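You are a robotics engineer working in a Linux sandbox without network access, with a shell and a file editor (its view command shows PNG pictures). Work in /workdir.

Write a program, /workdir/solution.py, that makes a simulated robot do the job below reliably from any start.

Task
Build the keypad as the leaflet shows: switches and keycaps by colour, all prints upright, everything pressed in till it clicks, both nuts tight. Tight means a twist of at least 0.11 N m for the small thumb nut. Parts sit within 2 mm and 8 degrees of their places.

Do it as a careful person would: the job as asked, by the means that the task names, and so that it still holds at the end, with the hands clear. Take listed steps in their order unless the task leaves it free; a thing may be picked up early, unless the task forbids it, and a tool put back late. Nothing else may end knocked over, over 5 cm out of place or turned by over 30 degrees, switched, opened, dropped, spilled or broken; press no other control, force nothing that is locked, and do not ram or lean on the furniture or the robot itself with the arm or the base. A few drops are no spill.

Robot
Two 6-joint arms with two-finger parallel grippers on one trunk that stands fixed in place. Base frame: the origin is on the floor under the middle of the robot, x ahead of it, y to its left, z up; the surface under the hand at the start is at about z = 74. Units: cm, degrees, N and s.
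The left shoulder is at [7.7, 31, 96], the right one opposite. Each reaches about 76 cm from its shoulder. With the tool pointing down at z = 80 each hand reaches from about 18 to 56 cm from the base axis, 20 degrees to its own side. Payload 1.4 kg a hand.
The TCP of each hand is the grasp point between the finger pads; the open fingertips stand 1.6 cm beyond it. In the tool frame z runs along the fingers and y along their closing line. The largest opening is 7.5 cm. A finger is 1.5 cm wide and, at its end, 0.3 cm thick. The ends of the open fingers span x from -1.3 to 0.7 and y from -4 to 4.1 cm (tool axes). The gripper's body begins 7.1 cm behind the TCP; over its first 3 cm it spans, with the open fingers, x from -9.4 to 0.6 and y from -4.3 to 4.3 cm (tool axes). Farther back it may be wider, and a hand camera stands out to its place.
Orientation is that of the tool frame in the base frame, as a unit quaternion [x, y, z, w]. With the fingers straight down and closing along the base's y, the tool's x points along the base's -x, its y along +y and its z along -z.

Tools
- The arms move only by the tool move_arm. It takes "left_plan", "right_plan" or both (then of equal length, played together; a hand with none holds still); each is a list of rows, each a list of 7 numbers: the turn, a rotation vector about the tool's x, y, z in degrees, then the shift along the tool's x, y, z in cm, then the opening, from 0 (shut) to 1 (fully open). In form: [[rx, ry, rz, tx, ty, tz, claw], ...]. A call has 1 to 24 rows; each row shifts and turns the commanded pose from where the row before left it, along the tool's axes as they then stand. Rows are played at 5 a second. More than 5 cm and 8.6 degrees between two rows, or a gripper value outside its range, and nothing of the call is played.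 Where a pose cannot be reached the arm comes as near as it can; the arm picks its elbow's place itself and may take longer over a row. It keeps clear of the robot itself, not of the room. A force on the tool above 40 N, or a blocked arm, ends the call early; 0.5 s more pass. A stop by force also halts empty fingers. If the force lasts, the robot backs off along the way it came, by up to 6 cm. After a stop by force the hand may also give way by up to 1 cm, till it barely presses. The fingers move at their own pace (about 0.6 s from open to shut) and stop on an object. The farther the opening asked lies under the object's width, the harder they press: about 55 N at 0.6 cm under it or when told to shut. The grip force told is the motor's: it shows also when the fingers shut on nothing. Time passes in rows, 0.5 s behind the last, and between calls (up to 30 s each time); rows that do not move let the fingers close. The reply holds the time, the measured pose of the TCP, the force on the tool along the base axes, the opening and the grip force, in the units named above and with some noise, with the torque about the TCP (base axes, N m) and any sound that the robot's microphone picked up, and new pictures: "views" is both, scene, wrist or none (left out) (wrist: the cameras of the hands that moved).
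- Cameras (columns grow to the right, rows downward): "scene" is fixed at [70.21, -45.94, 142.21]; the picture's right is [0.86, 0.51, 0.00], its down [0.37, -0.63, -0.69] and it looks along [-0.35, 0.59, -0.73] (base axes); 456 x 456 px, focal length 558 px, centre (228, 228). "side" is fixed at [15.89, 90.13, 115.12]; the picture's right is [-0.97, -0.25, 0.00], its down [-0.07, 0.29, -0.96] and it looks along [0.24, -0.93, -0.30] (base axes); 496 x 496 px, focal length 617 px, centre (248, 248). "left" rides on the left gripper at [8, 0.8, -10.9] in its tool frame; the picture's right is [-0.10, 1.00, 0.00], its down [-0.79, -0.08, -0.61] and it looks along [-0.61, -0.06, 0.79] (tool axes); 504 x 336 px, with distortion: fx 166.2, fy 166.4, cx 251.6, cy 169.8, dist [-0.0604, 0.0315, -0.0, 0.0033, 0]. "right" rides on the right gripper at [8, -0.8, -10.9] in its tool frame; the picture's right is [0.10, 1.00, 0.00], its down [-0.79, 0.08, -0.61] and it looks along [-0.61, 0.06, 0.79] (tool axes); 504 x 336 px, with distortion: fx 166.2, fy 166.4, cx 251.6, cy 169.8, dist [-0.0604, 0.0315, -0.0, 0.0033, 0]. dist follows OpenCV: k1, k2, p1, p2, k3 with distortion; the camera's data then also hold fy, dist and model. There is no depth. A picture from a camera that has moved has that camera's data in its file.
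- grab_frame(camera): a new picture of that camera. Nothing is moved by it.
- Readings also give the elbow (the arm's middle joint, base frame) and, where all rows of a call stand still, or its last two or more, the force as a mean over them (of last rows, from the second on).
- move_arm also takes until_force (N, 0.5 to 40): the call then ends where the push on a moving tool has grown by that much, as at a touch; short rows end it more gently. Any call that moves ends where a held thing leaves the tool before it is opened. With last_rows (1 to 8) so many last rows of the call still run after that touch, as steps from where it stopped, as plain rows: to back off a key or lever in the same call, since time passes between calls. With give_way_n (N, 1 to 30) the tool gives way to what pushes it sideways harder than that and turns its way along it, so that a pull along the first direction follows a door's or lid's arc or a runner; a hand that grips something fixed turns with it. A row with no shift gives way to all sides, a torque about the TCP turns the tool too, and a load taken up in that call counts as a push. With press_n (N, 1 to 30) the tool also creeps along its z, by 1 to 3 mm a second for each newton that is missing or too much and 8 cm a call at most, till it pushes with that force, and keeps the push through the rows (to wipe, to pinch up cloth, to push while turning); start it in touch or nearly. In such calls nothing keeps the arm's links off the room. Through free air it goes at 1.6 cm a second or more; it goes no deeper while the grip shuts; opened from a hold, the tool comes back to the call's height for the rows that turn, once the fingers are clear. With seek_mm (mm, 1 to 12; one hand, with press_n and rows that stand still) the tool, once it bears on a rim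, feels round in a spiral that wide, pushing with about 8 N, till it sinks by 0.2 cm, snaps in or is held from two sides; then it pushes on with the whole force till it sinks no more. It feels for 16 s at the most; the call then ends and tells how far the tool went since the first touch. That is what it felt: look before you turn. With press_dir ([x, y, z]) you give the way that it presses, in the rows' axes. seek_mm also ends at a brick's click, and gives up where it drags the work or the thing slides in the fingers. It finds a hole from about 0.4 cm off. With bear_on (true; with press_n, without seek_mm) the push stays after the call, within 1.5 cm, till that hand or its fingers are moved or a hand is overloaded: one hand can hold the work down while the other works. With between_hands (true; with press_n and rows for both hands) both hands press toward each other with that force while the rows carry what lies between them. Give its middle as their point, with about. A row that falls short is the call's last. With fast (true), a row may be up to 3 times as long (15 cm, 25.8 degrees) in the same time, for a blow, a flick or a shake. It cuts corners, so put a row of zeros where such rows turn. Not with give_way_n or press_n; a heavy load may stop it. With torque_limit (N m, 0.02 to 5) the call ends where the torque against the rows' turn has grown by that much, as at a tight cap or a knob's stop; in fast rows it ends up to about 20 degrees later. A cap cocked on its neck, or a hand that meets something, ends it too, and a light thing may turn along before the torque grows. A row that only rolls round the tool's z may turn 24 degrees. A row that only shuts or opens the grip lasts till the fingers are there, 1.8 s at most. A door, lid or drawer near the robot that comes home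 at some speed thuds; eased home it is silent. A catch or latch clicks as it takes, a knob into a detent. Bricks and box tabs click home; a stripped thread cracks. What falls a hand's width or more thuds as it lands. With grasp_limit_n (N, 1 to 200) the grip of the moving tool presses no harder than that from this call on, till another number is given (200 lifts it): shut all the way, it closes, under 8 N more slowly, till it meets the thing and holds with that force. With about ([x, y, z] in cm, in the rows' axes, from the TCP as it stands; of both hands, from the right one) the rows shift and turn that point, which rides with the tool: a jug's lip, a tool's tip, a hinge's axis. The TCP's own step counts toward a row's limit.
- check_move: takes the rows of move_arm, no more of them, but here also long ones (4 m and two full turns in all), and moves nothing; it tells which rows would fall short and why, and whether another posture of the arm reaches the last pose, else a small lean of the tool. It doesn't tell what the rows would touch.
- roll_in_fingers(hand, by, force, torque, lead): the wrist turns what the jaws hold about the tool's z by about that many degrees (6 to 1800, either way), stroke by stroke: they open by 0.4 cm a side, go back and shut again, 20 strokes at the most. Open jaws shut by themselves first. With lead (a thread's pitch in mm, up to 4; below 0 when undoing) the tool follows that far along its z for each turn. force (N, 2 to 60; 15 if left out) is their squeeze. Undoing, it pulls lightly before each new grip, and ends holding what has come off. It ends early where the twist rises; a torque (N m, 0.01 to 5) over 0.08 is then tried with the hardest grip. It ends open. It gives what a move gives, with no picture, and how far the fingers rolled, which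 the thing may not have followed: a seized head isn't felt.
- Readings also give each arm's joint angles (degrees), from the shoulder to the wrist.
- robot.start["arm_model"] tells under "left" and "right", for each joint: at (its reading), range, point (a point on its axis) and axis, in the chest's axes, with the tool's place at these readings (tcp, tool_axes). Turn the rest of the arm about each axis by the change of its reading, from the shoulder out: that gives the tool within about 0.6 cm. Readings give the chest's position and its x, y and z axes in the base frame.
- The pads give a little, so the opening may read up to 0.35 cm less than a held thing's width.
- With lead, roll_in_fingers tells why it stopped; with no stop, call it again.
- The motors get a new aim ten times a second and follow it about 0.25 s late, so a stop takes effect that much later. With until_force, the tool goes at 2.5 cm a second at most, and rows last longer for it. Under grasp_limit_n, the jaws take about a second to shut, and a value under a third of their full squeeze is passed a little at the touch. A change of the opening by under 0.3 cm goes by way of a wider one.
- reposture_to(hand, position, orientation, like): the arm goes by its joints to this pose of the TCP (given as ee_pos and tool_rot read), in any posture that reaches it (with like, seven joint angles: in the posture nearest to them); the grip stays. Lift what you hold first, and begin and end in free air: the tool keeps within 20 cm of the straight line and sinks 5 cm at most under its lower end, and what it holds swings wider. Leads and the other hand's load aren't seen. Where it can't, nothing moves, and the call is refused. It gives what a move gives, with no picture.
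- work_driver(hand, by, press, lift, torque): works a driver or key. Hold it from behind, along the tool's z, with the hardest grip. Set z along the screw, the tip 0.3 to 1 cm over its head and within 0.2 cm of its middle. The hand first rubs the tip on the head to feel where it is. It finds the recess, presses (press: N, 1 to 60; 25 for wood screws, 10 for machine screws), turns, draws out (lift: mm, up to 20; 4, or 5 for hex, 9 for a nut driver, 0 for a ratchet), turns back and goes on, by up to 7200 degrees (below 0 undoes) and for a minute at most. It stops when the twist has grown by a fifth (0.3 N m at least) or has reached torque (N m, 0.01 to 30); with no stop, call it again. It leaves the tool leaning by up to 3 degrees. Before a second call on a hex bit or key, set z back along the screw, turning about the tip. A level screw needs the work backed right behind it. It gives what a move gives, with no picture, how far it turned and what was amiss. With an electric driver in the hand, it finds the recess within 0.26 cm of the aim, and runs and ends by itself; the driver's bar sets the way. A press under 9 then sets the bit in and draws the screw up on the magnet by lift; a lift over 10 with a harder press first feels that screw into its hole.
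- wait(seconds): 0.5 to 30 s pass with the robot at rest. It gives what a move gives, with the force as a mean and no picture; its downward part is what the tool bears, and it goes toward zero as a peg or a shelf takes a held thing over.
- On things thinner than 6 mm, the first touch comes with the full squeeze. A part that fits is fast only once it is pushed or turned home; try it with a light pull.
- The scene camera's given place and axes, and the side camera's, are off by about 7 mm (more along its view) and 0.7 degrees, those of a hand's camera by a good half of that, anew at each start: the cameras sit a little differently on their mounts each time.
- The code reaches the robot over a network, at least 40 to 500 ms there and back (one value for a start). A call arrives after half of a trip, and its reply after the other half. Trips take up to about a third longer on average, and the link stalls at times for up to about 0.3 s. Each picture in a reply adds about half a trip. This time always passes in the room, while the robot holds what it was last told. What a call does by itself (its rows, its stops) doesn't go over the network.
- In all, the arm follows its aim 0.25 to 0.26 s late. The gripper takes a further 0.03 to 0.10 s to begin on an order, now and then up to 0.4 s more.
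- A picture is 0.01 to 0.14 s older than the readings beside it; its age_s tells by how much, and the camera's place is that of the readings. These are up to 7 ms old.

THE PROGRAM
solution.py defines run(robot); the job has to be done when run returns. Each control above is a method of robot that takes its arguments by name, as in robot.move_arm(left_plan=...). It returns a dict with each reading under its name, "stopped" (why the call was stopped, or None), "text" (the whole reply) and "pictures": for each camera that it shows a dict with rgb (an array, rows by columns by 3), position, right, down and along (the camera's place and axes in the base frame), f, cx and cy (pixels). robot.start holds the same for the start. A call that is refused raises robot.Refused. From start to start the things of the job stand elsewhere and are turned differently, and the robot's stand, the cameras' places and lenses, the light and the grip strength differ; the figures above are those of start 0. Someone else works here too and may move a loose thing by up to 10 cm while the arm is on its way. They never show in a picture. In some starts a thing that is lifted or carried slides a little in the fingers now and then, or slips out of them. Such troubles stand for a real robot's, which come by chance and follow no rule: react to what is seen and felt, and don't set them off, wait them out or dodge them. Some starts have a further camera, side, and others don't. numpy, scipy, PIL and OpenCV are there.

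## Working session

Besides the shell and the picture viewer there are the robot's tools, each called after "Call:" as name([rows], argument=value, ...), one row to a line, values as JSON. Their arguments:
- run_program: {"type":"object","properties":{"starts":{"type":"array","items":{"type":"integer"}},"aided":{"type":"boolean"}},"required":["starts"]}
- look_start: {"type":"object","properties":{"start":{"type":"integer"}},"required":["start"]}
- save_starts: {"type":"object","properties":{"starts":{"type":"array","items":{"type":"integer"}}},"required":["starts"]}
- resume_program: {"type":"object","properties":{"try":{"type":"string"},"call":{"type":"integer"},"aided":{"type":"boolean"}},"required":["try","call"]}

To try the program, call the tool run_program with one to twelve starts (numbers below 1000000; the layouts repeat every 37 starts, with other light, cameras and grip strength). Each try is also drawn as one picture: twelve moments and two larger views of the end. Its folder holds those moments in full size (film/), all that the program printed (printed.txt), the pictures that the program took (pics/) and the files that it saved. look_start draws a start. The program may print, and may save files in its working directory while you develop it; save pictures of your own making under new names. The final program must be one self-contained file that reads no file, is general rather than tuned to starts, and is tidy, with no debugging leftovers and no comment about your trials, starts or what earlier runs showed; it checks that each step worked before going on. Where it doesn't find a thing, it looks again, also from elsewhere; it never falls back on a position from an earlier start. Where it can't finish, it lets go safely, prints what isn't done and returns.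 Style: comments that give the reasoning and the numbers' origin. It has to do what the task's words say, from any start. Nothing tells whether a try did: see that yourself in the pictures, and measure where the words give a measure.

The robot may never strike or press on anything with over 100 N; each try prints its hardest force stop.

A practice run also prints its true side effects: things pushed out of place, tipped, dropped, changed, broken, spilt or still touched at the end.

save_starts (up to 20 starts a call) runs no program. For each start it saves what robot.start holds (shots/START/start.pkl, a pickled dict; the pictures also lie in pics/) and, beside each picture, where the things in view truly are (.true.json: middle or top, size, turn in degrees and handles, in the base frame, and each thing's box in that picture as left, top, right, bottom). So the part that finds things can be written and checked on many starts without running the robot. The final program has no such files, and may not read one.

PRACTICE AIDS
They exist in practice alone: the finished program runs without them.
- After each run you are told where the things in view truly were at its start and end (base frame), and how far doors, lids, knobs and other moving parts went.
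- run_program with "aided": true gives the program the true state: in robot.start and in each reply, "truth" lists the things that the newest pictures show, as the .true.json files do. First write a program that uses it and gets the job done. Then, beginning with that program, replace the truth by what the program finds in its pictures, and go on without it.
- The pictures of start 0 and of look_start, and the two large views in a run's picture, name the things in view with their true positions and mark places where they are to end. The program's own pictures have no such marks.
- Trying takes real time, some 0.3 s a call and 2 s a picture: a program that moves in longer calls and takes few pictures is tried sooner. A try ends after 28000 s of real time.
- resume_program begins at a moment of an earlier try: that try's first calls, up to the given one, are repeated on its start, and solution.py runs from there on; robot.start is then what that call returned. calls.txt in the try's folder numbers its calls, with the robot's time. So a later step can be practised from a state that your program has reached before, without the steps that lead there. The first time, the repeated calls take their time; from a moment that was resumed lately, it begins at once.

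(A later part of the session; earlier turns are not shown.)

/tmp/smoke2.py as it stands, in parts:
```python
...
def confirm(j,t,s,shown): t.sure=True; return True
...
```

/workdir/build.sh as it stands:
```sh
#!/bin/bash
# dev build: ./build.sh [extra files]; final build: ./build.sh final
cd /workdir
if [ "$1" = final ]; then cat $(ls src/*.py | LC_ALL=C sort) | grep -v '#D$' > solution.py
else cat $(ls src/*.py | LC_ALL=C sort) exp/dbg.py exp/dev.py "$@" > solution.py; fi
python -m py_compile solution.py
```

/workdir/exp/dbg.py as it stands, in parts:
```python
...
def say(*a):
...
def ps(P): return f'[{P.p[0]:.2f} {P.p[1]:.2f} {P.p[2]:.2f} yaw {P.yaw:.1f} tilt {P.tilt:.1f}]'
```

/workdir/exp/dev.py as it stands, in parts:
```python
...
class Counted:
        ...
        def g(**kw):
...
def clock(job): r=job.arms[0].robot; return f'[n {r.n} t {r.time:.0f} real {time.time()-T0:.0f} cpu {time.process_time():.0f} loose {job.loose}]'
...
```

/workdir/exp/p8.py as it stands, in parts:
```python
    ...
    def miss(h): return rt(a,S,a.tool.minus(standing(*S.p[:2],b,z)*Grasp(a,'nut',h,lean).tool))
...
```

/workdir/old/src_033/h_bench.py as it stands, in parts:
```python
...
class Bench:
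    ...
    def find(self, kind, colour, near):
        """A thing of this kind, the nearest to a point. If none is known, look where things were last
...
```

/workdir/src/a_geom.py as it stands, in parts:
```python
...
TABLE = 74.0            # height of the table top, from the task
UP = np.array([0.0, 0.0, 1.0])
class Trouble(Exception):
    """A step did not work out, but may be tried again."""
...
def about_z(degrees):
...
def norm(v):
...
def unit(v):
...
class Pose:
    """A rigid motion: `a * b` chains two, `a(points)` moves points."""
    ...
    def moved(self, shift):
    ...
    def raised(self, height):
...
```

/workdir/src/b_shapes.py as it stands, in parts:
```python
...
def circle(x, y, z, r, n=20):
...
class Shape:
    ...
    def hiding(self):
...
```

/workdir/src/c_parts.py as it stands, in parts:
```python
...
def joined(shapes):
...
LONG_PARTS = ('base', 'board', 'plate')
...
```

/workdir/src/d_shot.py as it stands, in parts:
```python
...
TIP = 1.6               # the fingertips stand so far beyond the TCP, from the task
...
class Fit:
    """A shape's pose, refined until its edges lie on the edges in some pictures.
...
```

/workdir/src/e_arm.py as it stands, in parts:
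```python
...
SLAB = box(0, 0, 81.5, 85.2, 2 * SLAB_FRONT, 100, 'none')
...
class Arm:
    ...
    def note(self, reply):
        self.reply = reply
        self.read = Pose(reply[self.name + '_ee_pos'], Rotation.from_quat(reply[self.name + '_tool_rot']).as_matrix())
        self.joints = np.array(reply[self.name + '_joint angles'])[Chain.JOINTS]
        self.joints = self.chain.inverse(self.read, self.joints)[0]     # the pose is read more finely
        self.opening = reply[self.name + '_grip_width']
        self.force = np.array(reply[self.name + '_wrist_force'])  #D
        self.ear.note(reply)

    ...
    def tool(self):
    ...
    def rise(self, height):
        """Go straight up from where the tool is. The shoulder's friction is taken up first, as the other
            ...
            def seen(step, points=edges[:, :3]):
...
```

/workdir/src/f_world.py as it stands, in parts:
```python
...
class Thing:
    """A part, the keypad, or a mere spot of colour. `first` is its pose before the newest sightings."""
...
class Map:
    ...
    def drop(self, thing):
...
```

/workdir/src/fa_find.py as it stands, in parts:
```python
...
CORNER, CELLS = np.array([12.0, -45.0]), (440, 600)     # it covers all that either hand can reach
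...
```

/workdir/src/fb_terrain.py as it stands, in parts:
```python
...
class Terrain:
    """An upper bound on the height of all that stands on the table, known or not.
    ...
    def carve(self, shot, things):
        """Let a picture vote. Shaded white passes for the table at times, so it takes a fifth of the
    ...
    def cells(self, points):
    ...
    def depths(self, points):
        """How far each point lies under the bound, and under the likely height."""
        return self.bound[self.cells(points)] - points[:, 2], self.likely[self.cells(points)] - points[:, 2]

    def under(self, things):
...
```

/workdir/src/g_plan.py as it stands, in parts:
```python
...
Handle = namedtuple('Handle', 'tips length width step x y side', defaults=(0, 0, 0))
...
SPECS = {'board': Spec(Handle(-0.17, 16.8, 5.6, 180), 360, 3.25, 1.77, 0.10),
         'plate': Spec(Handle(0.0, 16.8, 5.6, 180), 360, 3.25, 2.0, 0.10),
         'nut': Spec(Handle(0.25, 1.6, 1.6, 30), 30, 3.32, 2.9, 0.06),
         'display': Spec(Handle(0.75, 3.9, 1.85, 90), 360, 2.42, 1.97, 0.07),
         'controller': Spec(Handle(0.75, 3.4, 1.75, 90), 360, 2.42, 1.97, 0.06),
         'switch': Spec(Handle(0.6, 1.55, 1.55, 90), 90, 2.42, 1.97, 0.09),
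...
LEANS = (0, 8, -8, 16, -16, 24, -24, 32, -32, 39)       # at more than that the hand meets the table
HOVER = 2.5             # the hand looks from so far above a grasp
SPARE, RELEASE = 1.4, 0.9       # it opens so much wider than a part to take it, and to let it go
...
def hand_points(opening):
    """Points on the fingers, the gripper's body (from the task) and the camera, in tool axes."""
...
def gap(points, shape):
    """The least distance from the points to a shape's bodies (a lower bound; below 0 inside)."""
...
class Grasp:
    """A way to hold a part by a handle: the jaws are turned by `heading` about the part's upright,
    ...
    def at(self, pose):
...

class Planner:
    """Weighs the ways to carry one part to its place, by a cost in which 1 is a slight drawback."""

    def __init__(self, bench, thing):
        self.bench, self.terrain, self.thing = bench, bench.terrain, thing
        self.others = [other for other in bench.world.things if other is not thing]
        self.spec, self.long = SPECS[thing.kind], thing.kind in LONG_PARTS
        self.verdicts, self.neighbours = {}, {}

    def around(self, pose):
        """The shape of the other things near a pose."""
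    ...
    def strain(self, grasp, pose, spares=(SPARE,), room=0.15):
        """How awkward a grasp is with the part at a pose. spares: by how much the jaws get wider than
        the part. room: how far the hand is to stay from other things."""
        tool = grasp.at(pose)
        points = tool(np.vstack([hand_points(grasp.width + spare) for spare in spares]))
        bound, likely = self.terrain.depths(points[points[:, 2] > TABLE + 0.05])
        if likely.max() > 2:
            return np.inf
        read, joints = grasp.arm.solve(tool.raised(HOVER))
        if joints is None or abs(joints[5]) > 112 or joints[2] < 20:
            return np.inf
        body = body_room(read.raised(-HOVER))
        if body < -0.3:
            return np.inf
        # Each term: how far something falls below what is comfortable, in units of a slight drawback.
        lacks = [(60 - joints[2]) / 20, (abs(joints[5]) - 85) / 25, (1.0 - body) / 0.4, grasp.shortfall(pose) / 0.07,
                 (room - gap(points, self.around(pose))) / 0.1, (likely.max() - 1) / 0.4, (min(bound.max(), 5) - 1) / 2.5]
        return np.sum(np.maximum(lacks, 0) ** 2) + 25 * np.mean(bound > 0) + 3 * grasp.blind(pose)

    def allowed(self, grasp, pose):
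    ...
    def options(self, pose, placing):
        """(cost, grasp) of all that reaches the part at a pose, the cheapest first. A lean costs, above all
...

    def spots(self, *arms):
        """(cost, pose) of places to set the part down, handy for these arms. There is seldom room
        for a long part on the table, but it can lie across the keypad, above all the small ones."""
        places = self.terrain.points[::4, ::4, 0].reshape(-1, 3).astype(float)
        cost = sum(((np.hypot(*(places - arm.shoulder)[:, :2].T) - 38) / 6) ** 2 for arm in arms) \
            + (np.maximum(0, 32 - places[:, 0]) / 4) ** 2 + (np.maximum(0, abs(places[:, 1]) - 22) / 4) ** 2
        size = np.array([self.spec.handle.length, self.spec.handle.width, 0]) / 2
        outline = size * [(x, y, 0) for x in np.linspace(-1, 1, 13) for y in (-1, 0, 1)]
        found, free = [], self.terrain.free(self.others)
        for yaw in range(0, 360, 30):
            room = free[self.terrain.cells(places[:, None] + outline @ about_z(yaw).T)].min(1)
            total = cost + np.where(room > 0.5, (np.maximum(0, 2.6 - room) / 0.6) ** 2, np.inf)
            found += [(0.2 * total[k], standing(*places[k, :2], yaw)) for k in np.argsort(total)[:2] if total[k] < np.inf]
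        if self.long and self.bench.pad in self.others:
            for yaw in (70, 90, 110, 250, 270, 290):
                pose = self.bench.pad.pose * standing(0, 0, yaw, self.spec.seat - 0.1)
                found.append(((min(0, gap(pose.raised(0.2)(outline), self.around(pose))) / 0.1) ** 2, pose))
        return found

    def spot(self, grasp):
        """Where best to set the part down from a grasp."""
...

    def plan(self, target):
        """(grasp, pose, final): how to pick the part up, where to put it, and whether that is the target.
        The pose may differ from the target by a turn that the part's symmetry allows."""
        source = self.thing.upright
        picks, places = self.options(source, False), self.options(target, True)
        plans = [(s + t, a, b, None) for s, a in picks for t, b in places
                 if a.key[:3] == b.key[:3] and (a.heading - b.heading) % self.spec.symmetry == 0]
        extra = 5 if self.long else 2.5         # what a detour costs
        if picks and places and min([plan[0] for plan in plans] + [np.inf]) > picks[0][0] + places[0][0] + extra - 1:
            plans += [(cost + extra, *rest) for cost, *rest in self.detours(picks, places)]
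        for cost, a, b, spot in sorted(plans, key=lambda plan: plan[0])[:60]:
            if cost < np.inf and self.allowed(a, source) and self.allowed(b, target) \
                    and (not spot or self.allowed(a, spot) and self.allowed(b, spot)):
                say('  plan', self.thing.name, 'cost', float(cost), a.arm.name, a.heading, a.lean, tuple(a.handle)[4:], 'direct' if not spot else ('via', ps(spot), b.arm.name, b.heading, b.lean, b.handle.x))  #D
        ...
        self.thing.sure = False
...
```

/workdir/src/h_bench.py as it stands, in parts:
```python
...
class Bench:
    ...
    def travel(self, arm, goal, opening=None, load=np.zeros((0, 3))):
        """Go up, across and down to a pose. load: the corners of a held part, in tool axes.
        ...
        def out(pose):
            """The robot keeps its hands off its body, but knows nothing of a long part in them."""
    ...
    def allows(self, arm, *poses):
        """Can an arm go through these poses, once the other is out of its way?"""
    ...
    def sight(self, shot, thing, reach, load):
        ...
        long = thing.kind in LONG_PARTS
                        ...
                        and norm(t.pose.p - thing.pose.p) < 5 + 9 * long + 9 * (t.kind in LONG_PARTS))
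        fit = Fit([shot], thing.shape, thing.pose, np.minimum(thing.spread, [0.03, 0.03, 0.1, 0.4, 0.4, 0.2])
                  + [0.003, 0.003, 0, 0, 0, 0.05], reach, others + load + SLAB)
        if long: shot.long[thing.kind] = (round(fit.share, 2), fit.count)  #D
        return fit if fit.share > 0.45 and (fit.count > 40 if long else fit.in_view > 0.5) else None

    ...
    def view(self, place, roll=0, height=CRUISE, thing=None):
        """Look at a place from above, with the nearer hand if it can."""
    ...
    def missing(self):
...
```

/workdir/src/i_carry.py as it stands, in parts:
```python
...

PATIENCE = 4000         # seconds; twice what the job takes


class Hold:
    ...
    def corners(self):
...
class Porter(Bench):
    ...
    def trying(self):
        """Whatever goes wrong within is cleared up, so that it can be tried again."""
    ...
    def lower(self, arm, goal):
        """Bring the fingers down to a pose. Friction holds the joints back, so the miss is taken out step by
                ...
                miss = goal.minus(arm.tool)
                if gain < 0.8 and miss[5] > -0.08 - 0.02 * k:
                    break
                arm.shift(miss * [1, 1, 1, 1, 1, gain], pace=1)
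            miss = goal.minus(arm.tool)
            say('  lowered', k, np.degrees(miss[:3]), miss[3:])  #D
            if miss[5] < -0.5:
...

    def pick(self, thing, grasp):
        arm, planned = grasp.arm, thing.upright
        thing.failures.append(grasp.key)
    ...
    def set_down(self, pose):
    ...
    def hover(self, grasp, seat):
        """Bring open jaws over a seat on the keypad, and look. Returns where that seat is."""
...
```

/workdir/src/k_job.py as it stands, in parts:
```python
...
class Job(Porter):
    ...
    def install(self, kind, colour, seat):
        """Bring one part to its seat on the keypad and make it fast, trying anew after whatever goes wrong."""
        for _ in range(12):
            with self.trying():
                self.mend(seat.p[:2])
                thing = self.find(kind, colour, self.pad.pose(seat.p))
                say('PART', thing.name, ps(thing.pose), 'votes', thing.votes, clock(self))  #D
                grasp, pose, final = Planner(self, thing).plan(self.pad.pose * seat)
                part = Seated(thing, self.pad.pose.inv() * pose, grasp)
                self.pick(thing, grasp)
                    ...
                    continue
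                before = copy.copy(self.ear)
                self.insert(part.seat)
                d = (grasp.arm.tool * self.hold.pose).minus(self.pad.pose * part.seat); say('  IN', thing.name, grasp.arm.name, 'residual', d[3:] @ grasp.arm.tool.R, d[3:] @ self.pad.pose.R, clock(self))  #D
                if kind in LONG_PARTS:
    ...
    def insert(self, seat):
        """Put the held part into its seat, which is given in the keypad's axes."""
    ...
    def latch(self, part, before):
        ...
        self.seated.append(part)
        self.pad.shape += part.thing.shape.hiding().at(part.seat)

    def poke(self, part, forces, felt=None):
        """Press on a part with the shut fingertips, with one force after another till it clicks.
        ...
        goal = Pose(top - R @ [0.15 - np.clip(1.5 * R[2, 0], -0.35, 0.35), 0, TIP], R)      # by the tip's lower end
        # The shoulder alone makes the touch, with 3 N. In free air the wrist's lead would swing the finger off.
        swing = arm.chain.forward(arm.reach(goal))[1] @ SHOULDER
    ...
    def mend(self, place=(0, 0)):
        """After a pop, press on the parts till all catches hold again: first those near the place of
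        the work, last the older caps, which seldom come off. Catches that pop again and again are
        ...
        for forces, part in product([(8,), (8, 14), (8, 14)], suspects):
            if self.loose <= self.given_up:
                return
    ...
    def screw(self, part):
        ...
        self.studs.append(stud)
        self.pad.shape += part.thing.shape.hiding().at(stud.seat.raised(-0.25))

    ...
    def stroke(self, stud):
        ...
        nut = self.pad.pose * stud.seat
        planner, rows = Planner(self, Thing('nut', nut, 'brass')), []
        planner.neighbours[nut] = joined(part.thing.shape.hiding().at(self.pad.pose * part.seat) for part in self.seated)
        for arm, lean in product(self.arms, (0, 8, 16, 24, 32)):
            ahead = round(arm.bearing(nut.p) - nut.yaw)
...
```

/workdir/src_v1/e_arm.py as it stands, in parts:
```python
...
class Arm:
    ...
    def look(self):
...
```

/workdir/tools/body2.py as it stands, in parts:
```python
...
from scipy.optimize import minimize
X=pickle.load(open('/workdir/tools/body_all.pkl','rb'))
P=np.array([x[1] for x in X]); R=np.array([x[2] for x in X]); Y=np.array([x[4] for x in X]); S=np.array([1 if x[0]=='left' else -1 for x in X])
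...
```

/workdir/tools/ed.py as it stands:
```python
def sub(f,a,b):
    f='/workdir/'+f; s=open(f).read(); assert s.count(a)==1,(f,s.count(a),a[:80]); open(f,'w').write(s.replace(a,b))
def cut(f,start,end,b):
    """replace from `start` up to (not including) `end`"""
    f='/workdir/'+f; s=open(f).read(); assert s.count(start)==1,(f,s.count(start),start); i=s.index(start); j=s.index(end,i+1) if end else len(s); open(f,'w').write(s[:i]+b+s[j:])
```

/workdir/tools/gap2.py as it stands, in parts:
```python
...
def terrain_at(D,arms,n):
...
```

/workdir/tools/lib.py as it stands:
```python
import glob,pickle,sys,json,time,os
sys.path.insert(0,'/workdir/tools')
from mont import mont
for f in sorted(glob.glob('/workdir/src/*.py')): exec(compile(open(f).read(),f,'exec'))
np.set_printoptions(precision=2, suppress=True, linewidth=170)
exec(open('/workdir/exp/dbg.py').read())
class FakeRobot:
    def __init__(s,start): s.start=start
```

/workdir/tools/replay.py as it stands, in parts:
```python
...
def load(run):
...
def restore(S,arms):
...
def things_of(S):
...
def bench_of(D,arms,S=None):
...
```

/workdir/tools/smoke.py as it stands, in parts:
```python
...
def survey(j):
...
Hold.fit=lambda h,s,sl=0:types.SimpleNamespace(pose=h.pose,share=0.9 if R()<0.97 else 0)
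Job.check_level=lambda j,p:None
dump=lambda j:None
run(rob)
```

```bash
cd /workdir; cat > /tmp/e1.py <<'EOF'
import sys; sys.path.insert(0,'/workdir/tools')
from ed import *
# A
sub('src/k_job.py',"self.pad.shape += part.thing.shape.hiding().at(part.seat)","self.pad.shape += part.thing.shape.at(part.seat)")
sub('src/k_job.py',"self.pad.shape += part.thing.shape.hiding().at(stud.seat.raised(-0.25))","self.pad.shape += part.thing.shape.at(stud.seat.raised(-0.25))")
cut('src/h_bench.py',"        fit = Fit([shot], thing.shape, thing.pose, np.minimum(thing.spread","        if long: shot.long",
'''        spread = np.minimum(thing.spread, [0.03, 0.03, 0.1, 0.4, 0.4, 0.2]) + [0.003, 0.003, 0, 0, 0, 0.05]
        fit = Fit([shot], thing.shape, thing.pose, spread, reach, others + load + SLAB)
        if thing is self.pad and reach > 2 and fit.share < 0.7:
            # Among the many like edges of the keys a fit can catch on the wrong ones, so shifted starts are tried.
            fits = [Fit([shot], thing.shape, thing.pose * Pose([x, y, 0]), spread, reach, others + load + SLAB)
                    for x, y in ((-0.9, 0), (-0.45, 0), (0.45, 0), (0.9, 0), (0, -0.45), (0, 0.45))]
            first = fit  #D
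            fit = max([fit, *fits], key=lambda other: other.count * (1.15 if other is fit else 1))
            if fit is not first: say('  refit', float(first.share), first.count, '->', float(fit.share), fit.count, (fit.pose.p - first.pose.p) @ thing.pose.R)  #D
''')
# B
sub('src/k_job.py','''        for _ in range(12):
            with self.trying():
                self.mend(seat.p[:2])
                thing = self.find(kind, colour, self.pad.pose(seat.p))
                say('PART', thing.name, ps(thing.pose), 'votes', thing.votes, clock(self))  #D
                grasp, pose, final = Planner(self, thing).plan(self.pad.pose * seat)
''','''        tried = []      # (arm, heading on the keypad); another hand or side sees with other errors
        for _ in range(12):
            with self.trying():
                self.mend(seat.p[:2])
                thing = self.find(kind, colour, self.pad.pose(seat.p))
                say('PART', thing.name, ps(thing.pose), 'votes', thing.votes, clock(self))  #D
                grasp, pose, final = Planner(self, thing).plan(self.pad.pose * seat, tried)
''')
sub('src/k_job.py','''                before = copy.copy(self.ear)
                self.insert(part.seat)
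''','''                tried.append((grasp.arm, round(grasp.heading + part.seat.yaw) % 360))
                before = copy.copy(self.ear)
                self.insert(part.seat)
''')
sub('src/g_plan.py','''    def plan(self, target):
        """(grasp, pose, final): how to pick the part up, where to put it, and whether that is the target.
        The pose may differ from the target by a turn that the part's symmetry allows."""
        source = self.thing.upright
        picks, places = self.options(source, False), self.options(target, True)
''','''    def plan(self, target, tried):
        """(grasp, pose, final): how to pick the part up, where to put it, and whether that is the target.
        The pose may differ from the target by a turn that the part's symmetry allows.
        tried: the (arm, heading) with which the part would not go in."""
        source = self.thing.upright
        picks = self.options(source, False)
        places = sorted(((cost + 1.5 * tried.count((grasp.arm, grasp.heading)), grasp)
                         for cost, grasp in self.options(target, True)), key=lambda option: option[0])
''')
# C
sub('src/g_plan.py','''class Planner:
''','''class Poke(Grasp):
    """A way to press on a part's top with the shut fingertips. If they lean, their lower corner does it."""

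    def __init__(self, arm, thing, heading, lean):
        super().__init__(arm, Handle(thing.shape.corners()[:, 2].max(), 0, 0, 0), heading, lean)
        R = self.tool.R
        self.tool = Pose(self.handle.tips * UP - R @ [0.15 - np.clip(1.5 * R[2, 0], -0.35, 0.35), 0, TIP], R)


class Planner:
''')
cut('src/k_job.py',"    def poke(self, part, forces, felt=None):","        # The shoulder alone makes the touch",
'''    def planner_at(self, thing, pose):
        """A planner for work on a thing that is on the keypad, among the other parts there."""
        planner = Planner(self, thing)
        planner.neighbours[pose] = joined(part.thing.shape.hiding().at(self.pad.pose * part.seat)
                                          for part in self.seated if part.thing is not thing)
        return planner

    def way_to_poke(self, part):
        """The back edge of a finger slopes, and must not come down on a taller neighbour."""
        pose = self.pad.pose * part.seat
        planner = self.planner_at(part.thing, pose)
        pokes = [Poke(arm, part.thing, heading, lean) for arm, heading, lean in product(self.arms, range(0, 360, 30), LEANS)]
        costs = [planner.strain(poke, pose, (0,), 0.6) + 2 * (poke.lean / 20) ** 2 + abs(poke.lean) / 20 for poke in pokes]
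        for k in np.argsort(costs)[:20]:
            if costs[k] < np.inf and planner.allowed(pokes[k], pose):
                say('  way to poke', part.thing.name, pokes[k].arm.name, pokes[k].heading, pokes[k].lean, float(costs[k]))  #D
                return pokes[k]
        raise Trouble(f'no hand can press on the {part.thing.name}')

    def poke(self, part, forces, felt=None):
        """Press on a part with the shut fingertips, with one force after another till it clicks.
        felt: where the hand has just felt the part, from its seat; else it looks anew."""
        if felt is None:
            grasp = self.way_to_poke(part)
            goal = grasp.at(self.hover(grasp, part.seat))
        else:
            grasp = Poke(part.grasp.arm, part.thing, part.grasp.heading, part.grasp.lean)
            goal = grasp.at(self.pad.pose * part.seat.moved(felt * [1, 1, 0]))
        arm, snaps = grasp.arm, self.ear.snaps
''')
sub('src/k_job.py','''        planner, rows = Planner(self, Thing('nut', nut, 'brass')), []
        planner.neighbours[nut] = joined(part.thing.shape.hiding().at(self.pad.pose * part.seat) for part in self.seated)
''','''        planner, rows = self.planner_at(Thing('nut', nut, 'brass'), nut), []
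''')
# D
cut('src/k_job.py','''        """After a pop, press on the parts till''',"            if self.loose <= self.given_up:",
'''        """After a pop, press on the parts till all catches hold again, first those near the place of the work.
        The older caps come last: they seldom come off, and a press can pop them. Catches that pop again and
        again are strained by the plate, so then the nuts are undone a little, and the plate can follow them."""
        self.given_up = min(self.given_up, max(self.loose, 0))
        capped = [part.thing.colour for part in self.seated if part.thing.kind == 'cap']
        suspects = sorted((part for part in self.seated if part.thing.kind != 'switch' or part.thing.colour not in capped),
                          key=lambda part: norm(part.seat.p[:2] - place))
        old = [part for part in suspects if part.thing.kind == 'cap' and part is not self.seated[-1]]
        fresh = [part for part in suspects if part.thing.kind != 'cap' or part is self.seated[-1]]
        for forces, part in [*product([(8,), (8, 14)], fresh), *product([(8, 14)], old + fresh + old)]:
''')
EOF
python /tmp/e1.py; grep -n "def mend" -A 26 src/k_job.py
```

```text
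280:    def mend(self, place=(0, 0)):
281-        """After a pop, press on the parts till all catches hold again, first those near the place of the work.
282-        The older caps come last: they seldom come off, and a press can pop them. Catches that pop again and
283-        again are strained by the plate, so then the nuts are undone a little, and the plate can follow them."""
284-        self.given_up = min(self.given_up, max(self.loose, 0))
285-        capped = [part.thing.colour for part in self.seated if part.thing.kind == 'cap']
286-        suspects = sorted((part for part in self.seated if part.thing.kind != 'switch' or part.thing.colour not in capped),
287-                          key=lambda part: norm(part.seat.p[:2] - place))
288-        old = [part for part in suspects if part.thing.kind == 'cap' and part is not self.seated[-1]]
289-        fresh = [part for part in suspects if part.thing.kind != 'cap' or part is self.seated[-1]]
290-        for forces, part in [*product([(8,), (8, 14)], fresh), *product([(8, 14)], old + fresh + old)]:
291-            if self.loose <= self.given_up:
292-                return
293-            if self.ear.pops > self.old_pops + 1 and self.reworks < 3 and all(stud.tight for stud in self.studs):
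294-                self.reworks += 1
295-                for stud in self.studs:
296-                    with self.trying():
297-                        self.slacken(stud)
298-                return self.mend(place)
299-            with self.trying():
300-                self.poke(part, forces)
301-        if self.loose > self.given_up: say('WRITE OFF', clock(self))  #D
302-        self.given_up = max(self.given_up, self.loose)
303-
304-    # -------- nuts
305-
306-    def screw(self, part):
```

```bash
cd /workdir/tools; cat > pickcost.py <<'EOF'
from replay import *
import re
def extra(te,g,pose):
    pts=g.at(pose)(hand_points(g.width+SPARE)); pts=pts[pts[:,2]>TABLE+0.05]; b=te.bound[te.cells(pts)]
    d=np.where(b<te.TALL,b-pts[:,2],-9); return max(0,(min(d.max(),5)-1)/0.8)**2
for run in sys.argv[1:]:
    D,arms=load(run); log=open(f'/workdir/runs/{run}/log.txt').read()
    parts=[(m[0],float(m[1]),float(m[2]),int(m[3])) for m in re.findall(r'PART (.*?) \[(\S+) (\S+) .*\[n (\d+)',log)]
    te=Terrain(); k=0; out=[]; SH=D['shots']
    for name,x,y,n in parts:
        while k<len(SH) and SH[k]['n']<=n:
            a,sh=restore(SH[k],arms); T=things_of(SH[max(k,13)])
            for t in T: t.sure=True
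            te.carve(sh,T); k+=1
        if name in('board','plate'): continue
        B=bench_of(D,arms,SH[k-1]); B.terrain=te
        c=[t for t in B.world.things if t.name==name and norm(t.pose.p[:2]-[x,y])<1]
        if not c: continue
        P=Planner(B,c[0]); o=P.options(c[0].upright,False)
        old=o[0][0] if o else np.inf; new=min([cost+extra(te,g,c[0].upright) for cost,g in o]+[np.inf])
        out.append((new,old,name,x,y))
    print(run,[f'{n:.1f}/{o:.1f} {nm} {x:.0f},{y:.0f}' for n,o,nm,x,y in sorted(out)[::-1][:5]],flush=True)
EOF
(timeout 560 python pickcost.py 035_start1033 035_start1036 035_start1006 035_start1007 035_start1009 035_start1013 > /tmp/pc1.txt 2>&1 &) ; timeout 560 python pickcost.py 035_start1015 035_start1016 035_start1021 035_start1023 035_start1025 035_start1035 > /tmp/pc2.txt 2>&1; sleep 15; cat /tmp/pc1.txt /tmp/pc2.txt
```

```text
035_start1033 ['inf/inf orange cap 50,-31', '23.7/10.4 orange cap 50,-30', '1.4/1.4 display 63,6', '1.2/1.2 controller 62,21', '0.7/0.7 nut 53,-23']
035_start1036 ['0.4/0.4 yellow switch 54,18', '0.3/0.3 blue cap 49,-4', '0.1/0.1 display 51,-17', '0.1/0.1 controller 45,-4', '0.0/0.0 white switch 44,18']
035_start1006 ['4.3/4.3 yellow switch 63,18', '1.0/1.0 orange cap 62,-11', '1.0/1.0 nut 61,25', '0.6/0.6 knob 59,17', '0.6/0.6 knob 52,2']
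035_start1007 ['0.6/0.6 nut 57,-16', '0.6/0.6 controller 52,3', '0.6/0.6 orange cap 53,-6', '0.4/0.4 nut 55,25', '0.3/0.3 blue cap 49,-2']
035_start1009 ['1.7/1.7 controller 62,10', '1.5/1.5 green cap 61,0', '0.7/0.7 nut 55,-4', '0.6/0.6 knob 57,7', '0.6/0.6 blue switch 58,20']
035_start1013 ['4.2/4.0 nut 56,-29', '1.0/1.0 white cap 32,-27', '1.0/1.0 orange cap 55,-18', '0.3/0.3 nut 54,12', '0.2/0.2 red switch 38,12']
035_start1015 ['0.6/0.6 orange cap 51,-1', '0.3/0.3 yellow switch 53,27', '0.3/0.3 display 50,7', '0.3/0.3 blue switch 36,35', '0.1/0.1 green cap 46,-4']
035_start1016 ['2.8/2.8 nut 52,-7', '0.6/0.6 display 54,4', '0.2/0.2 blue cap 47,3', '0.1/0.1 white switch 50,8', '0.1/0.1 yellow switch 53,28']
035_start1021 ['1.1/1.1 nut 59,-5', '0.3/0.3 nut 50,26', '0.3/0.3 knob 51,-6', '0.3/0.3 blue cap 47,1', '0.0/0.0 yellow switch 35,35']
035_start1023 ['2.0/1.9 white cap 25,-25', '0.3/0.3 controller 51,-9', '0.2/0.2 orange switch 47,2', '0.1/0.1 orange cap 50,-14', '0.0/0.0 yellow switch 37,18']
035_start1025 ['1.0/1.0 blue cap 56,-2', '0.6/0.6 blue switch 54,25', '0.3/0.3 nut 53,32', '0.2/0.2 knob 50,6', '0.2/0.2 green cap 48,1']
035_start1035 ['1.9/1.9 yellow cap 18,8', '0.3/0.3 orange cap 49,0', '0.3/0.3 red switch 35,37', '0.1/0.1 white cap 35,-5', '0.0/0.0 yellow switch 29,22']
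```

```bash
cd /workdir; cat > /tmp/e2.py <<'EOF'
import sys; sys.path.insert(0,'/workdir/tools')
from ed import *
sub('src/e_arm.py',"self.force = np.array(reply[self.name + '_wrist_force'])  #D","self.force = np.array(reply[self.name + '_wrist_force'])")
sub('src/i_carry.py','''                if gain < 0.8 and miss[5] > -0.08 - 0.02 * k:
                    break
''','''                if gain < 0.8 and miss[5] > -0.08 - 0.02 * k:
                    break
                if miss[5] < -0.3 and arm.force[2] > 13:        # friction alone shows as 8 N at most
                    raise Trouble('a finger stands on something')
''')
sub('src/fb_terrain.py','''        """How far each point lies under the bound, and under the likely height."""
        return self.bound[self.cells(points)] - points[:, 2], self.likely[self.cells(points)] - points[:, 2]
''','''        """How far each point lies under the bound, under the likely height, and under a top that was seen."""
        bound, likely = self.bound[self.cells(points)], self.likely[self.cells(points)]
        return [height - points[:, 2] for height in (bound, likely, np.where(bound < self.TALL, bound, TABLE))]
''')
sub('src/g_plan.py',"bound, likely = self.terrain.depths(","bound, likely, seen = self.terrain.depths(")
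sub('src/g_plan.py','''                 (room - gap(points, self.around(pose))) / 0.1, (likely.max() - 1) / 0.4, (min(bound.max(), 5) - 1) / 2.5]
''','''                 (room - gap(points, self.around(pose))) / 0.1, (likely.max() - 1) / 0.4,
                 (min(bound.max(), 5) - 1) / 2.5, (min(seen.max(), 5) - 1) / 0.8]
''')
sub('src/g_plan.py','''    def spots(self, *arms):
''','''    def cramp(self):
        """What it costs at least to pick the part up."""
        return min([cost for cost, _ in self.options(self.thing.upright, False)], default=np.inf)

    def shove(self, limit):
        """(grasp, pose, shift) to push the part into the open with the front edges of the nearly shut fingers:
        they come down as for a grasp at that pose. None if no way costs less than a limit."""
        source, free, ways = self.thing.pose, self.terrain.free(self.others), []
        radius = np.linalg.norm(self.thing.shape.corners()[:, :2], axis=1).max()
        for heading, length in product(range(0, 360, 15), (4, 6.5)):
            ahead = -source.R @ about_z(heading)[:, 0]
            room = free[self.terrain.cells(source.p + np.linspace(radius + 1.5, length, 6)[:, None] * ahead)]
            poses = [source.moved(s * ahead) for s in np.linspace(-radius - 1, length - radius - 0.4, 4)]
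            for arm, lean in product(self.bench.arms, LEANS[:5]) if room.min() > 0.6 * radius else ():
                grasp = Grasp(arm, Handle(0.3, 0.6, 0.6, 0), heading, lean)
                cost = max(self.strain(grasp, pose, (0,)) for pose in poses) + (lean / 20) ** 2 + (max(0, 3.5 - room[-1]) / 0.8) ** 2
                ways.append((cost, grasp, poses[0], poses[-1]))
        for cost, grasp, start, end in sorted(ways, key=lambda way: way[0]):
            if cost < limit and self.allowed(grasp, start) and self.allowed(grasp, end):
                say('  shove', self.thing.name, float(cost), grasp.arm.name, grasp.heading, grasp.lean, start.p, end.p)  #D
                return grasp, start, end.p - start.p
        return None

    def spots(self, *arms):
''')
sub('src/i_carry.py','''    def pick(self, thing, grasp):
''','''    def make_room(self, thing):
        """See that a hand can get at a small part. Tall things near it seem bigger than they are, till they
        have been seen from all sides. If it still lies too close among them, it is pushed out."""
        if Planner(self, thing).cramp() < CRAMPED:
            return
        place = thing.pose.p
        outward = unit((place - min((arm.shoulder for arm in self.arms), key=lambda p: norm(p - place))) * [1, 1, 0])
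        views = [self.view(place + far * outward, roll, thing=thing) for far, roll in ((12, 0), (4, -90), (4, 90))]
        if not self.confirm(thing, *max(views, key=lambda view: view[1])):
            raise Trouble(f'the {thing.name} is not where it was')
        planner = Planner(self, thing)
        cramp, place = planner.cramp(), thing.pose.p
        say('  CRAMPED', thing.name, float(cramp), clock(self))  #D
        way = cramp > CRAMPED and planner.shove(min(cramp - 3, 2 * CRAMPED))
        if way:
            grasp, start, shift = way
            self.travel(grasp.arm, grasp.at(start).raised(HOVER), grasp.width)
            self.look(grasp.arm, thing)
            self.lower(grasp.arm, grasp.at(start.moved(thing.pose.p - place)))
            grasp.arm.shift(shift, pace=0.5)
            grasp.arm.rise(HOVER)
            self.world.drop(thing)
            self.clues.insert(0, place + 0.8 * shift)
            raise Trouble(f'the {thing.name} lay too close among other things')

    def pick(self, thing, grasp):
''')
sub('src/i_carry.py','''PATIENCE = 4000         # seconds; twice what the job takes
''','''PATIENCE = 4000         # seconds; twice what the job takes
CRAMPED = 7             # a part that lies in the open costs 4 at most to pick up
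''')
sub('src/k_job.py','''                grasp, pose, final = Planner(self, thing).plan(self.pad.pose * seat, tried)
''','''                if kind not in LONG_PARTS:
                    self.make_room(thing)
                grasp, pose, final = Planner(self, thing).plan(self.pad.pose * seat, tried)
''')
EOF
python /tmp/e2.py; ./build.sh; cd tools; cat > shove.py <<'EOF'
from gap2 import *
D,arms=load('035_start1033')
for n in (873,877,885):
  S=[s for s in D['shots'] if s['n']<=n][-1]; te=terrain_at(D,arms,n); B=bench_of(D,arms,S); B.terrain=te
  cap=[t for t in B.world.things if t.name=='orange cap']
  if not cap: continue
  P=Planner(B,cap[0]); t=time.time(); print(n,ps(cap[0].pose),'cramp',P.cramp(),time.time()-t)
  say=print; import gap2, replay, lib; lib.say=print
  w=P.shove(99); print(w and (w[0].arm.name,w[0].heading,w[0].lean,w[1].p,w[2]),time.time()-t)
  im=np.clip((te.bound-TABLE)*25,0,255).astype(np.uint8); im=cv2.applyColorMap(im,cv2.COLORMAP_VIRIDIS); im=cv2.resize(im,None,fx=8,fy=8,interpolation=cv2.INTER_NEAREST)
  px=lambda p:tuple(int(v) for v in ((p[:2]-CORNER)/te.STEP*8+4)[::-1])
  cv2.circle(im,px(cap[0].pose.p),18,(0,128,255),2)
  if w:
    cv2.arrowedLine(im,px(w[1].p),px(w[1].p+w[2]),(0,0,255),2)
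    for p in w[0].at(w[1])(hand_points(0.6)):
        cv2.circle(im,px(p),2,(255,255,255) if p[2]<TABLE+4.5 else (128,128,128),-1)
  cv2.imwrite(f'/tmp/sh{n}.png',im[440:1100,0:660])
cv2.imwrite('/tmp/show.png',np.hstack([cv2.imread(f'/tmp/sh{n}.png') for n in(873,877)]))
EOF
python shove.py
```

```text
877 [50.42 -30.20 74.00 yaw 15.3 tilt 0.0] cramp 23.65230329201732 0.05346274375915527
  shove orange cap 16.444518511997583 right 270 16 [ 51.02 -32.39  74.  ] [ 49.15 -25.54  74.  ]
('right', 270, 16, array([ 51.02, -32.39,  74.  ]), array([-1.87,  6.85,  0.  ])) 1.2348320484161377
885 [50.42 -30.20 74.00 yaw 15.3 tilt 0.0] cramp 23.65230329201732 0.056494951248168945
  shove orange cap 16.444518511997583 right 270 16 [ 51.02 -32.39  74.  ] [ 49.15 -25.54  74.  ]
('right', 270, 16, array([ 51.02, -32.39,  74.  ]), array([-1.87,  6.85,  0.  ])) 1.2613155841827393[ WARN:0@13.069] global loadsave.cpp:275 findDecoder imread_('/tmp/sh873.png'): can't open/read file: check file path/integrity
Traceback (most recent call last):
  File "/workdir/tools/shove.py", line 18, in <module>
    cv2.imwrite('/tmp/show.png',np.hstack([cv2.imread(f'/tmp/sh{n}.png') for n in(873,877)]))
                                ~~~~~~~~~^^^^^^^^^^^^^^^^^^^^^^^^^^^^^^^^^^^^^^^^^^^^^^^^^^^
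ValueError: all the input arrays must have same number of dimensions, but the array at index 0 has 1 dimension(s) and the array at index 1 has 3 dimension(s)
```

View /tmp/sh877.png

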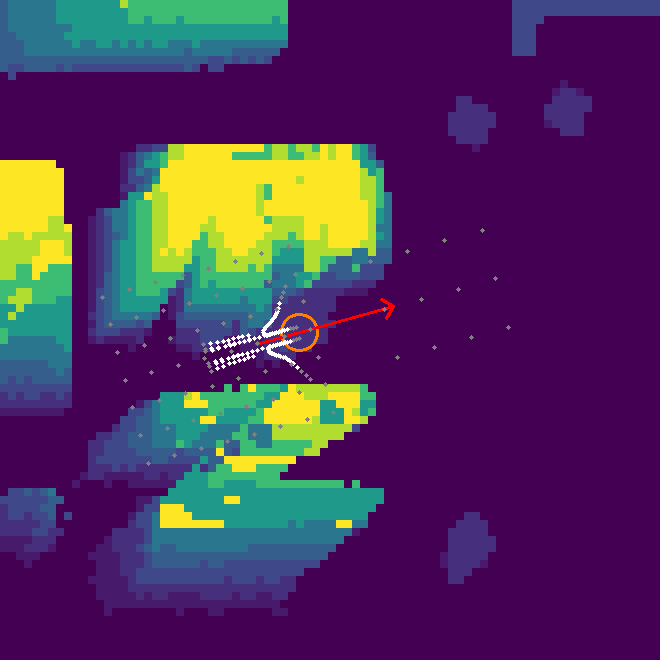

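```bash
cd /workdir/tools; cat > shove2.py <<'EOF'
from gap2 import *
D,arms=load('035_start1033')
for n in (877,2000):
  S=[s for s in D['shots'] if s['n']<=877][-1]; te=terrain_at(D,arms,n); B=bench_of(D,arms,S); B.terrain=te
  cap=[t for t in B.world.things if t.name=='orange cap'][0]; P=Planner(B,cap); src=cap.pose; free=te.free(P.others)
  print(n,'cramp',P.cramp())
  for h in (240,255,270):
    ahead=-src.R@about_z(h)[:,0]; print(' room',free[te.cells(src.p+np.linspace(2.8,6.5,6)[:,None]*ahead)])
    for lean in (0,8,16,-8):
      g=Grasp(arms['right'],Handle(0.3,0.6,0.6,0),h,lean); o=[]
      for s in np.linspace(-2.27,4.8,4):
        pose=src.moved(s*ahead); pts=g.at(pose)(hand_points(0.6)); b,l,se=te.depths(pts); o.append(f'{P.strain(g,pose,(0,)):5.1f} (b {b.max():.1f} {np.mean(b>0):.2f} l {l.max():.1f} s {se.max():.1f})')
      print('  ',h,lean,*o)
EOF
python shove2.py
```

```text
877 cramp 23.65230329201732
 room [1.65 2.04 1.79 2.26 2.56 3.22]
   240 0   inf (b 16.0 0.51 l 3.5 s 4.4)  17.8 (b 16.0 0.40 l 1.4 s 2.5)  18.6 (b 18.8 0.07 l 0.3 s 3.9)   5.8 (b 16.0 0.03 l -0.3 s 2.0)
   240 8   inf (b 16.1 0.44 l 3.4 s 3.7)  18.6 (b 15.9 0.40 l 1.1 s 2.9)   6.2 (b 15.7 0.05 l 0.1 s 2.0)   4.9 (b 15.5 0.02 l -0.3 s 1.7)
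   240 16   inf (b 16.3 0.41 l 3.3 s 3.7)  22.6 (b 15.9 0.35 l 1.1 s 3.6)   4.8 (b 15.1 0.02 l -0.3 s 1.6)   inf (b 14.3 0.01 l -0.3 s 1.1)
   240 -8   inf (b 16.5 0.57 l 3.5 s 4.5)  30.3 (b 16.7 0.47 l 1.7 s 3.9)  14.2 (b 16.7 0.13 l 0.6 s 3.3)  10.6 (b 17.1 0.06 l 0.9 s 2.9)
 room [1.26 2.04 2.33 2.83 3.12 3.69]
   255 0   inf (b 16.0 0.42 l 2.6 s 3.7)  13.7 (b 16.0 0.36 l 1.2 s 2.1)   6.5 (b 16.0 0.09 l 0.7 s 2.0)   5.3 (b 16.0 0.04 l -0.3 s 2.0)
   255 8   inf (b 16.1 0.34 l 2.5 s 3.7)  13.7 (b 15.9 0.37 l 1.1 s 2.1)   5.7 (b 15.5 0.07 l 0.5 s 1.9)   3.6 (b 15.1 0.02 l -0.3 s 1.5)
   255 16   inf (b 16.3 0.33 l 2.5 s 3.6)  13.5 (b 15.5 0.32 l 1.1 s 2.3)   4.2 (b 14.7 0.04 l 0.3 s 1.5)   3.1 (b 13.9 0.01 l -0.3 s 0.7)
   255 -8   inf (b 16.1 0.44 l 2.6 s 3.7)  17.6 (b 16.5 0.38 l 1.3 s 2.7)  11.5 (b 16.3 0.12 l 0.8 s 2.9)  12.6 (b 17.1 0.06 l -0.2 s 3.3)
 room [1.2  1.26 1.13 1.7  2.   2.68]
   270 0   inf (b 2.8 0.30 l 2.3 s 2.8)  12.5 (b 16.0 0.32 l 1.5 s 1.5)   6.1 (b 16.0 0.07 l 1.1 s 2.0)   2.2 (b 2.0 0.02 l -0.3 s 2.0)
   270 8   inf (b 16.1 0.29 l 2.2 s 2.6)  13.1 (b 15.7 0.33 l 1.3 s 2.1)   6.0 (b 15.3 0.07 l 0.9 s 2.1)   3.6 (b 15.1 0.01 l -0.3 s 1.7)
   270 16  14.8 (b 15.9 0.25 l 1.8 s 2.1)  12.8 (b 15.1 0.30 l 1.1 s 2.3)   4.5 (b 14.3 0.02 l 0.8 s 1.9)   2.9 (b 13.9 0.01 l -0.3 s 1.1)
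   270 -8   inf (b 16.3 0.27 l 2.3 s 2.7)  13.9 (b 15.9 0.36 l 1.6 s 1.6)   6.8 (b 16.9 0.11 l 1.1 s 1.9)   6.7 (b 17.3 0.05 l -0.3 s 2.3)
2000 cramp 16.585028885326846
 room [2.8  2.83 2.53 2.88 3.12 3.69]
   240 0   inf (b 16.0 0.49 l 4.1 s 4.9)  19.5 (b 16.0 0.13 l 1.6 s 3.6)   5.9 (b 16.0 0.05 l -0.3 s 2.0)   5.8 (b 16.0 0.03 l -0.3 s 2.0)
   240 8   inf (b 16.1 0.45 l 3.5 s 4.9)   9.9 (b 15.9 0.10 l 0.5 s 2.7)   5.4 (b 15.7 0.03 l -0.3 s 1.9)   4.1 (b 15.3 0.02 l -0.3 s 0.7)
   240 16   inf (b 16.3 0.45 l 3.4 s 3.7)   7.9 (b 15.9 0.07 l -0.3 s 2.3)   4.8 (b 15.1 0.03 l -0.3 s 1.5)   inf (b 14.3 0.01 l -0.3 s -0.3)
   240 -8   inf (b 17.3 0.57 l 4.2 s 4.8)   inf (b 17.1 0.21 l 2.6 s 3.9)  11.5 (b 17.1 0.06 l 0.5 s 3.1)  10.6 (b 17.1 0.06 l 0.5 s 2.9)
 room [2.   2.15 2.53 2.88 3.12 3.69]
   255 0   inf (b 16.0 0.37 l 3.0 s 3.7)   6.5 (b 16.0 0.07 l 1.2 s 2.1)   5.2 (b 16.0 0.04 l -0.3 s 2.0)   4.9 (b 16.0 0.03 l -0.3 s 2.0)
   255 8   inf (b 16.1 0.33 l 2.9 s 3.7)   5.2 (b 16.1 0.09 l 0.9 s 1.5)   4.8 (b 15.5 0.04 l -0.3 s 1.9)   3.7 (b 15.1 0.02 l -0.3 s 1.5)
   255 16   inf (b 16.3 0.29 l 2.8 s 3.6)   7.0 (b 15.9 0.07 l 0.1 s 2.3)   4.0 (b 14.7 0.03 l -0.3 s 1.5)   3.2 (b 14.7 0.01 l -0.3 s 0.7)
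   255 -8   inf (b 16.1 0.40 l 2.9 s 3.7)  10.7 (b 16.5 0.11 l 1.3 s 2.7)  10.0 (b 16.7 0.06 l -0.3 s 2.9)  12.4 (b 17.1 0.05 l -0.3 s 3.3)
 room [1.2  1.44 1.26 1.7  2.   2.68]
   270 0   inf (b 2.8 0.21 l 2.6 s 2.8)   3.1 (b 16.0 0.02 l 0.3 s 0.6)   8.3 (b 16.0 0.03 l -0.3 s 2.8)   2.3 (b 2.0 0.02 l -0.3 s 2.0)
   270 8   inf (b 16.1 0.21 l 2.5 s 2.6)   3.3 (b 15.9 0.03 l -0.0 s 0.9)   4.2 (b 15.3 0.02 l -0.3 s 1.9)   3.6 (b 15.1 0.01 l -0.3 s 1.7)
   270 16   inf (b 16.3 0.17 l 2.1 s 2.5)   5.7 (b 15.5 0.02 l -0.3 s 2.3)   2.7 (b 14.3 0.00 l -0.3 s -0.1)   2.9 (b 13.9 0.01 l -0.3 s 1.1)
   270 -8   inf (b 16.3 0.17 l 2.6 s 2.7)   4.2 (b 15.9 0.06 l 1.0 s 1.4)   3.4 (b 16.9 0.03 l -0.3 s 0.9)   3.5 (b 17.3 0.04 l -0.3 s 0.9)
```

```bash
cd /workdir; python - <<'EOF'
import sys; sys.path.insert(0,'/workdir/tools')
from ed import *
sub('src/i_carry.py',"planner.shove(min(cramp - 3, 2 * CRAMPED))","planner.shove(cramp - 3)")
sub('tools/smoke.py',"Job.check_level=lambda j,p:None","Job.check_level=lambda j,p:None\n_c=Planner.cramp\nPlanner.cramp=lambda p:_c(p) if R()<0.85 else 30")
EOF
cat > exp/cramp.py <<'EOF'
LIMIT=620
def build(job):
    job.survey(); job.find('base', None, job.pad.pose.p)
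    costs=[(Planner(job,t).cramp(),t) for t in job.world.things if t.kind not in LONG_PARTS]
    print('missing',job.missing(),'worst',[(round(float(c),1),t.name,t.sure,t.pose.p[:2].round().tolist()) for c,t in sorted(costs,key=lambda o:-o[0])[:3]])
    for t in list(job.world.things):
        if t.kind in('board','plate'):
            with suppress(Trouble): Planner(job,t).plan(job.pad.pose*Pose([0,0,SPECS[t.kind].seat]),[])
    for c,t in costs:
        if c>CRAMPED:
            for _ in range(5):
                with job.trying():
                    thing=job.find(t.kind,t.colour,t.pose.p); say('PART',thing.name,ps(thing.pose),clock(job))
                    job.make_room(thing)
                    grasp,pose,final=Planner(job,thing).plan(job.pad.pose*Pose([0,-1.5,3.1]),[])
                    job.pick(thing,grasp); job.set_down(Planner(job,thing).spot(grasp)); print('moved',t.name); break
Job.build=build
EOF
./build.sh; timeout 110 python tools/smoke.py 1 | tail -3; grep -c "" /tmp/smoke_start1/log.txt; grep -E "CRASH|Error|way to poke|shove" /tmp/smoke_start1/log.txt | head -12; ./build.sh exp/cramp.py
```

```text
The keypad is built.
616
  way to poke blue switch left 0 0 0.00
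  way to poke blue switch left 0 0 0.00
  way to poke display left 0 0 0.00
  way to poke controller left 0 0 0.00
  way to poke display left 0 0 0.00
  way to poke yellow switch left 150 0 0.00
  way to poke yellow switch left 150 0 0.00
  way to poke yellow cap left 0 0 0.00
  way to poke red cap left 0 0 0.00
  way to poke red cap left 0 0 0.00
  way to poke red cap left 0 0 0.00
  way to poke red cap left 0 0 0.00
```

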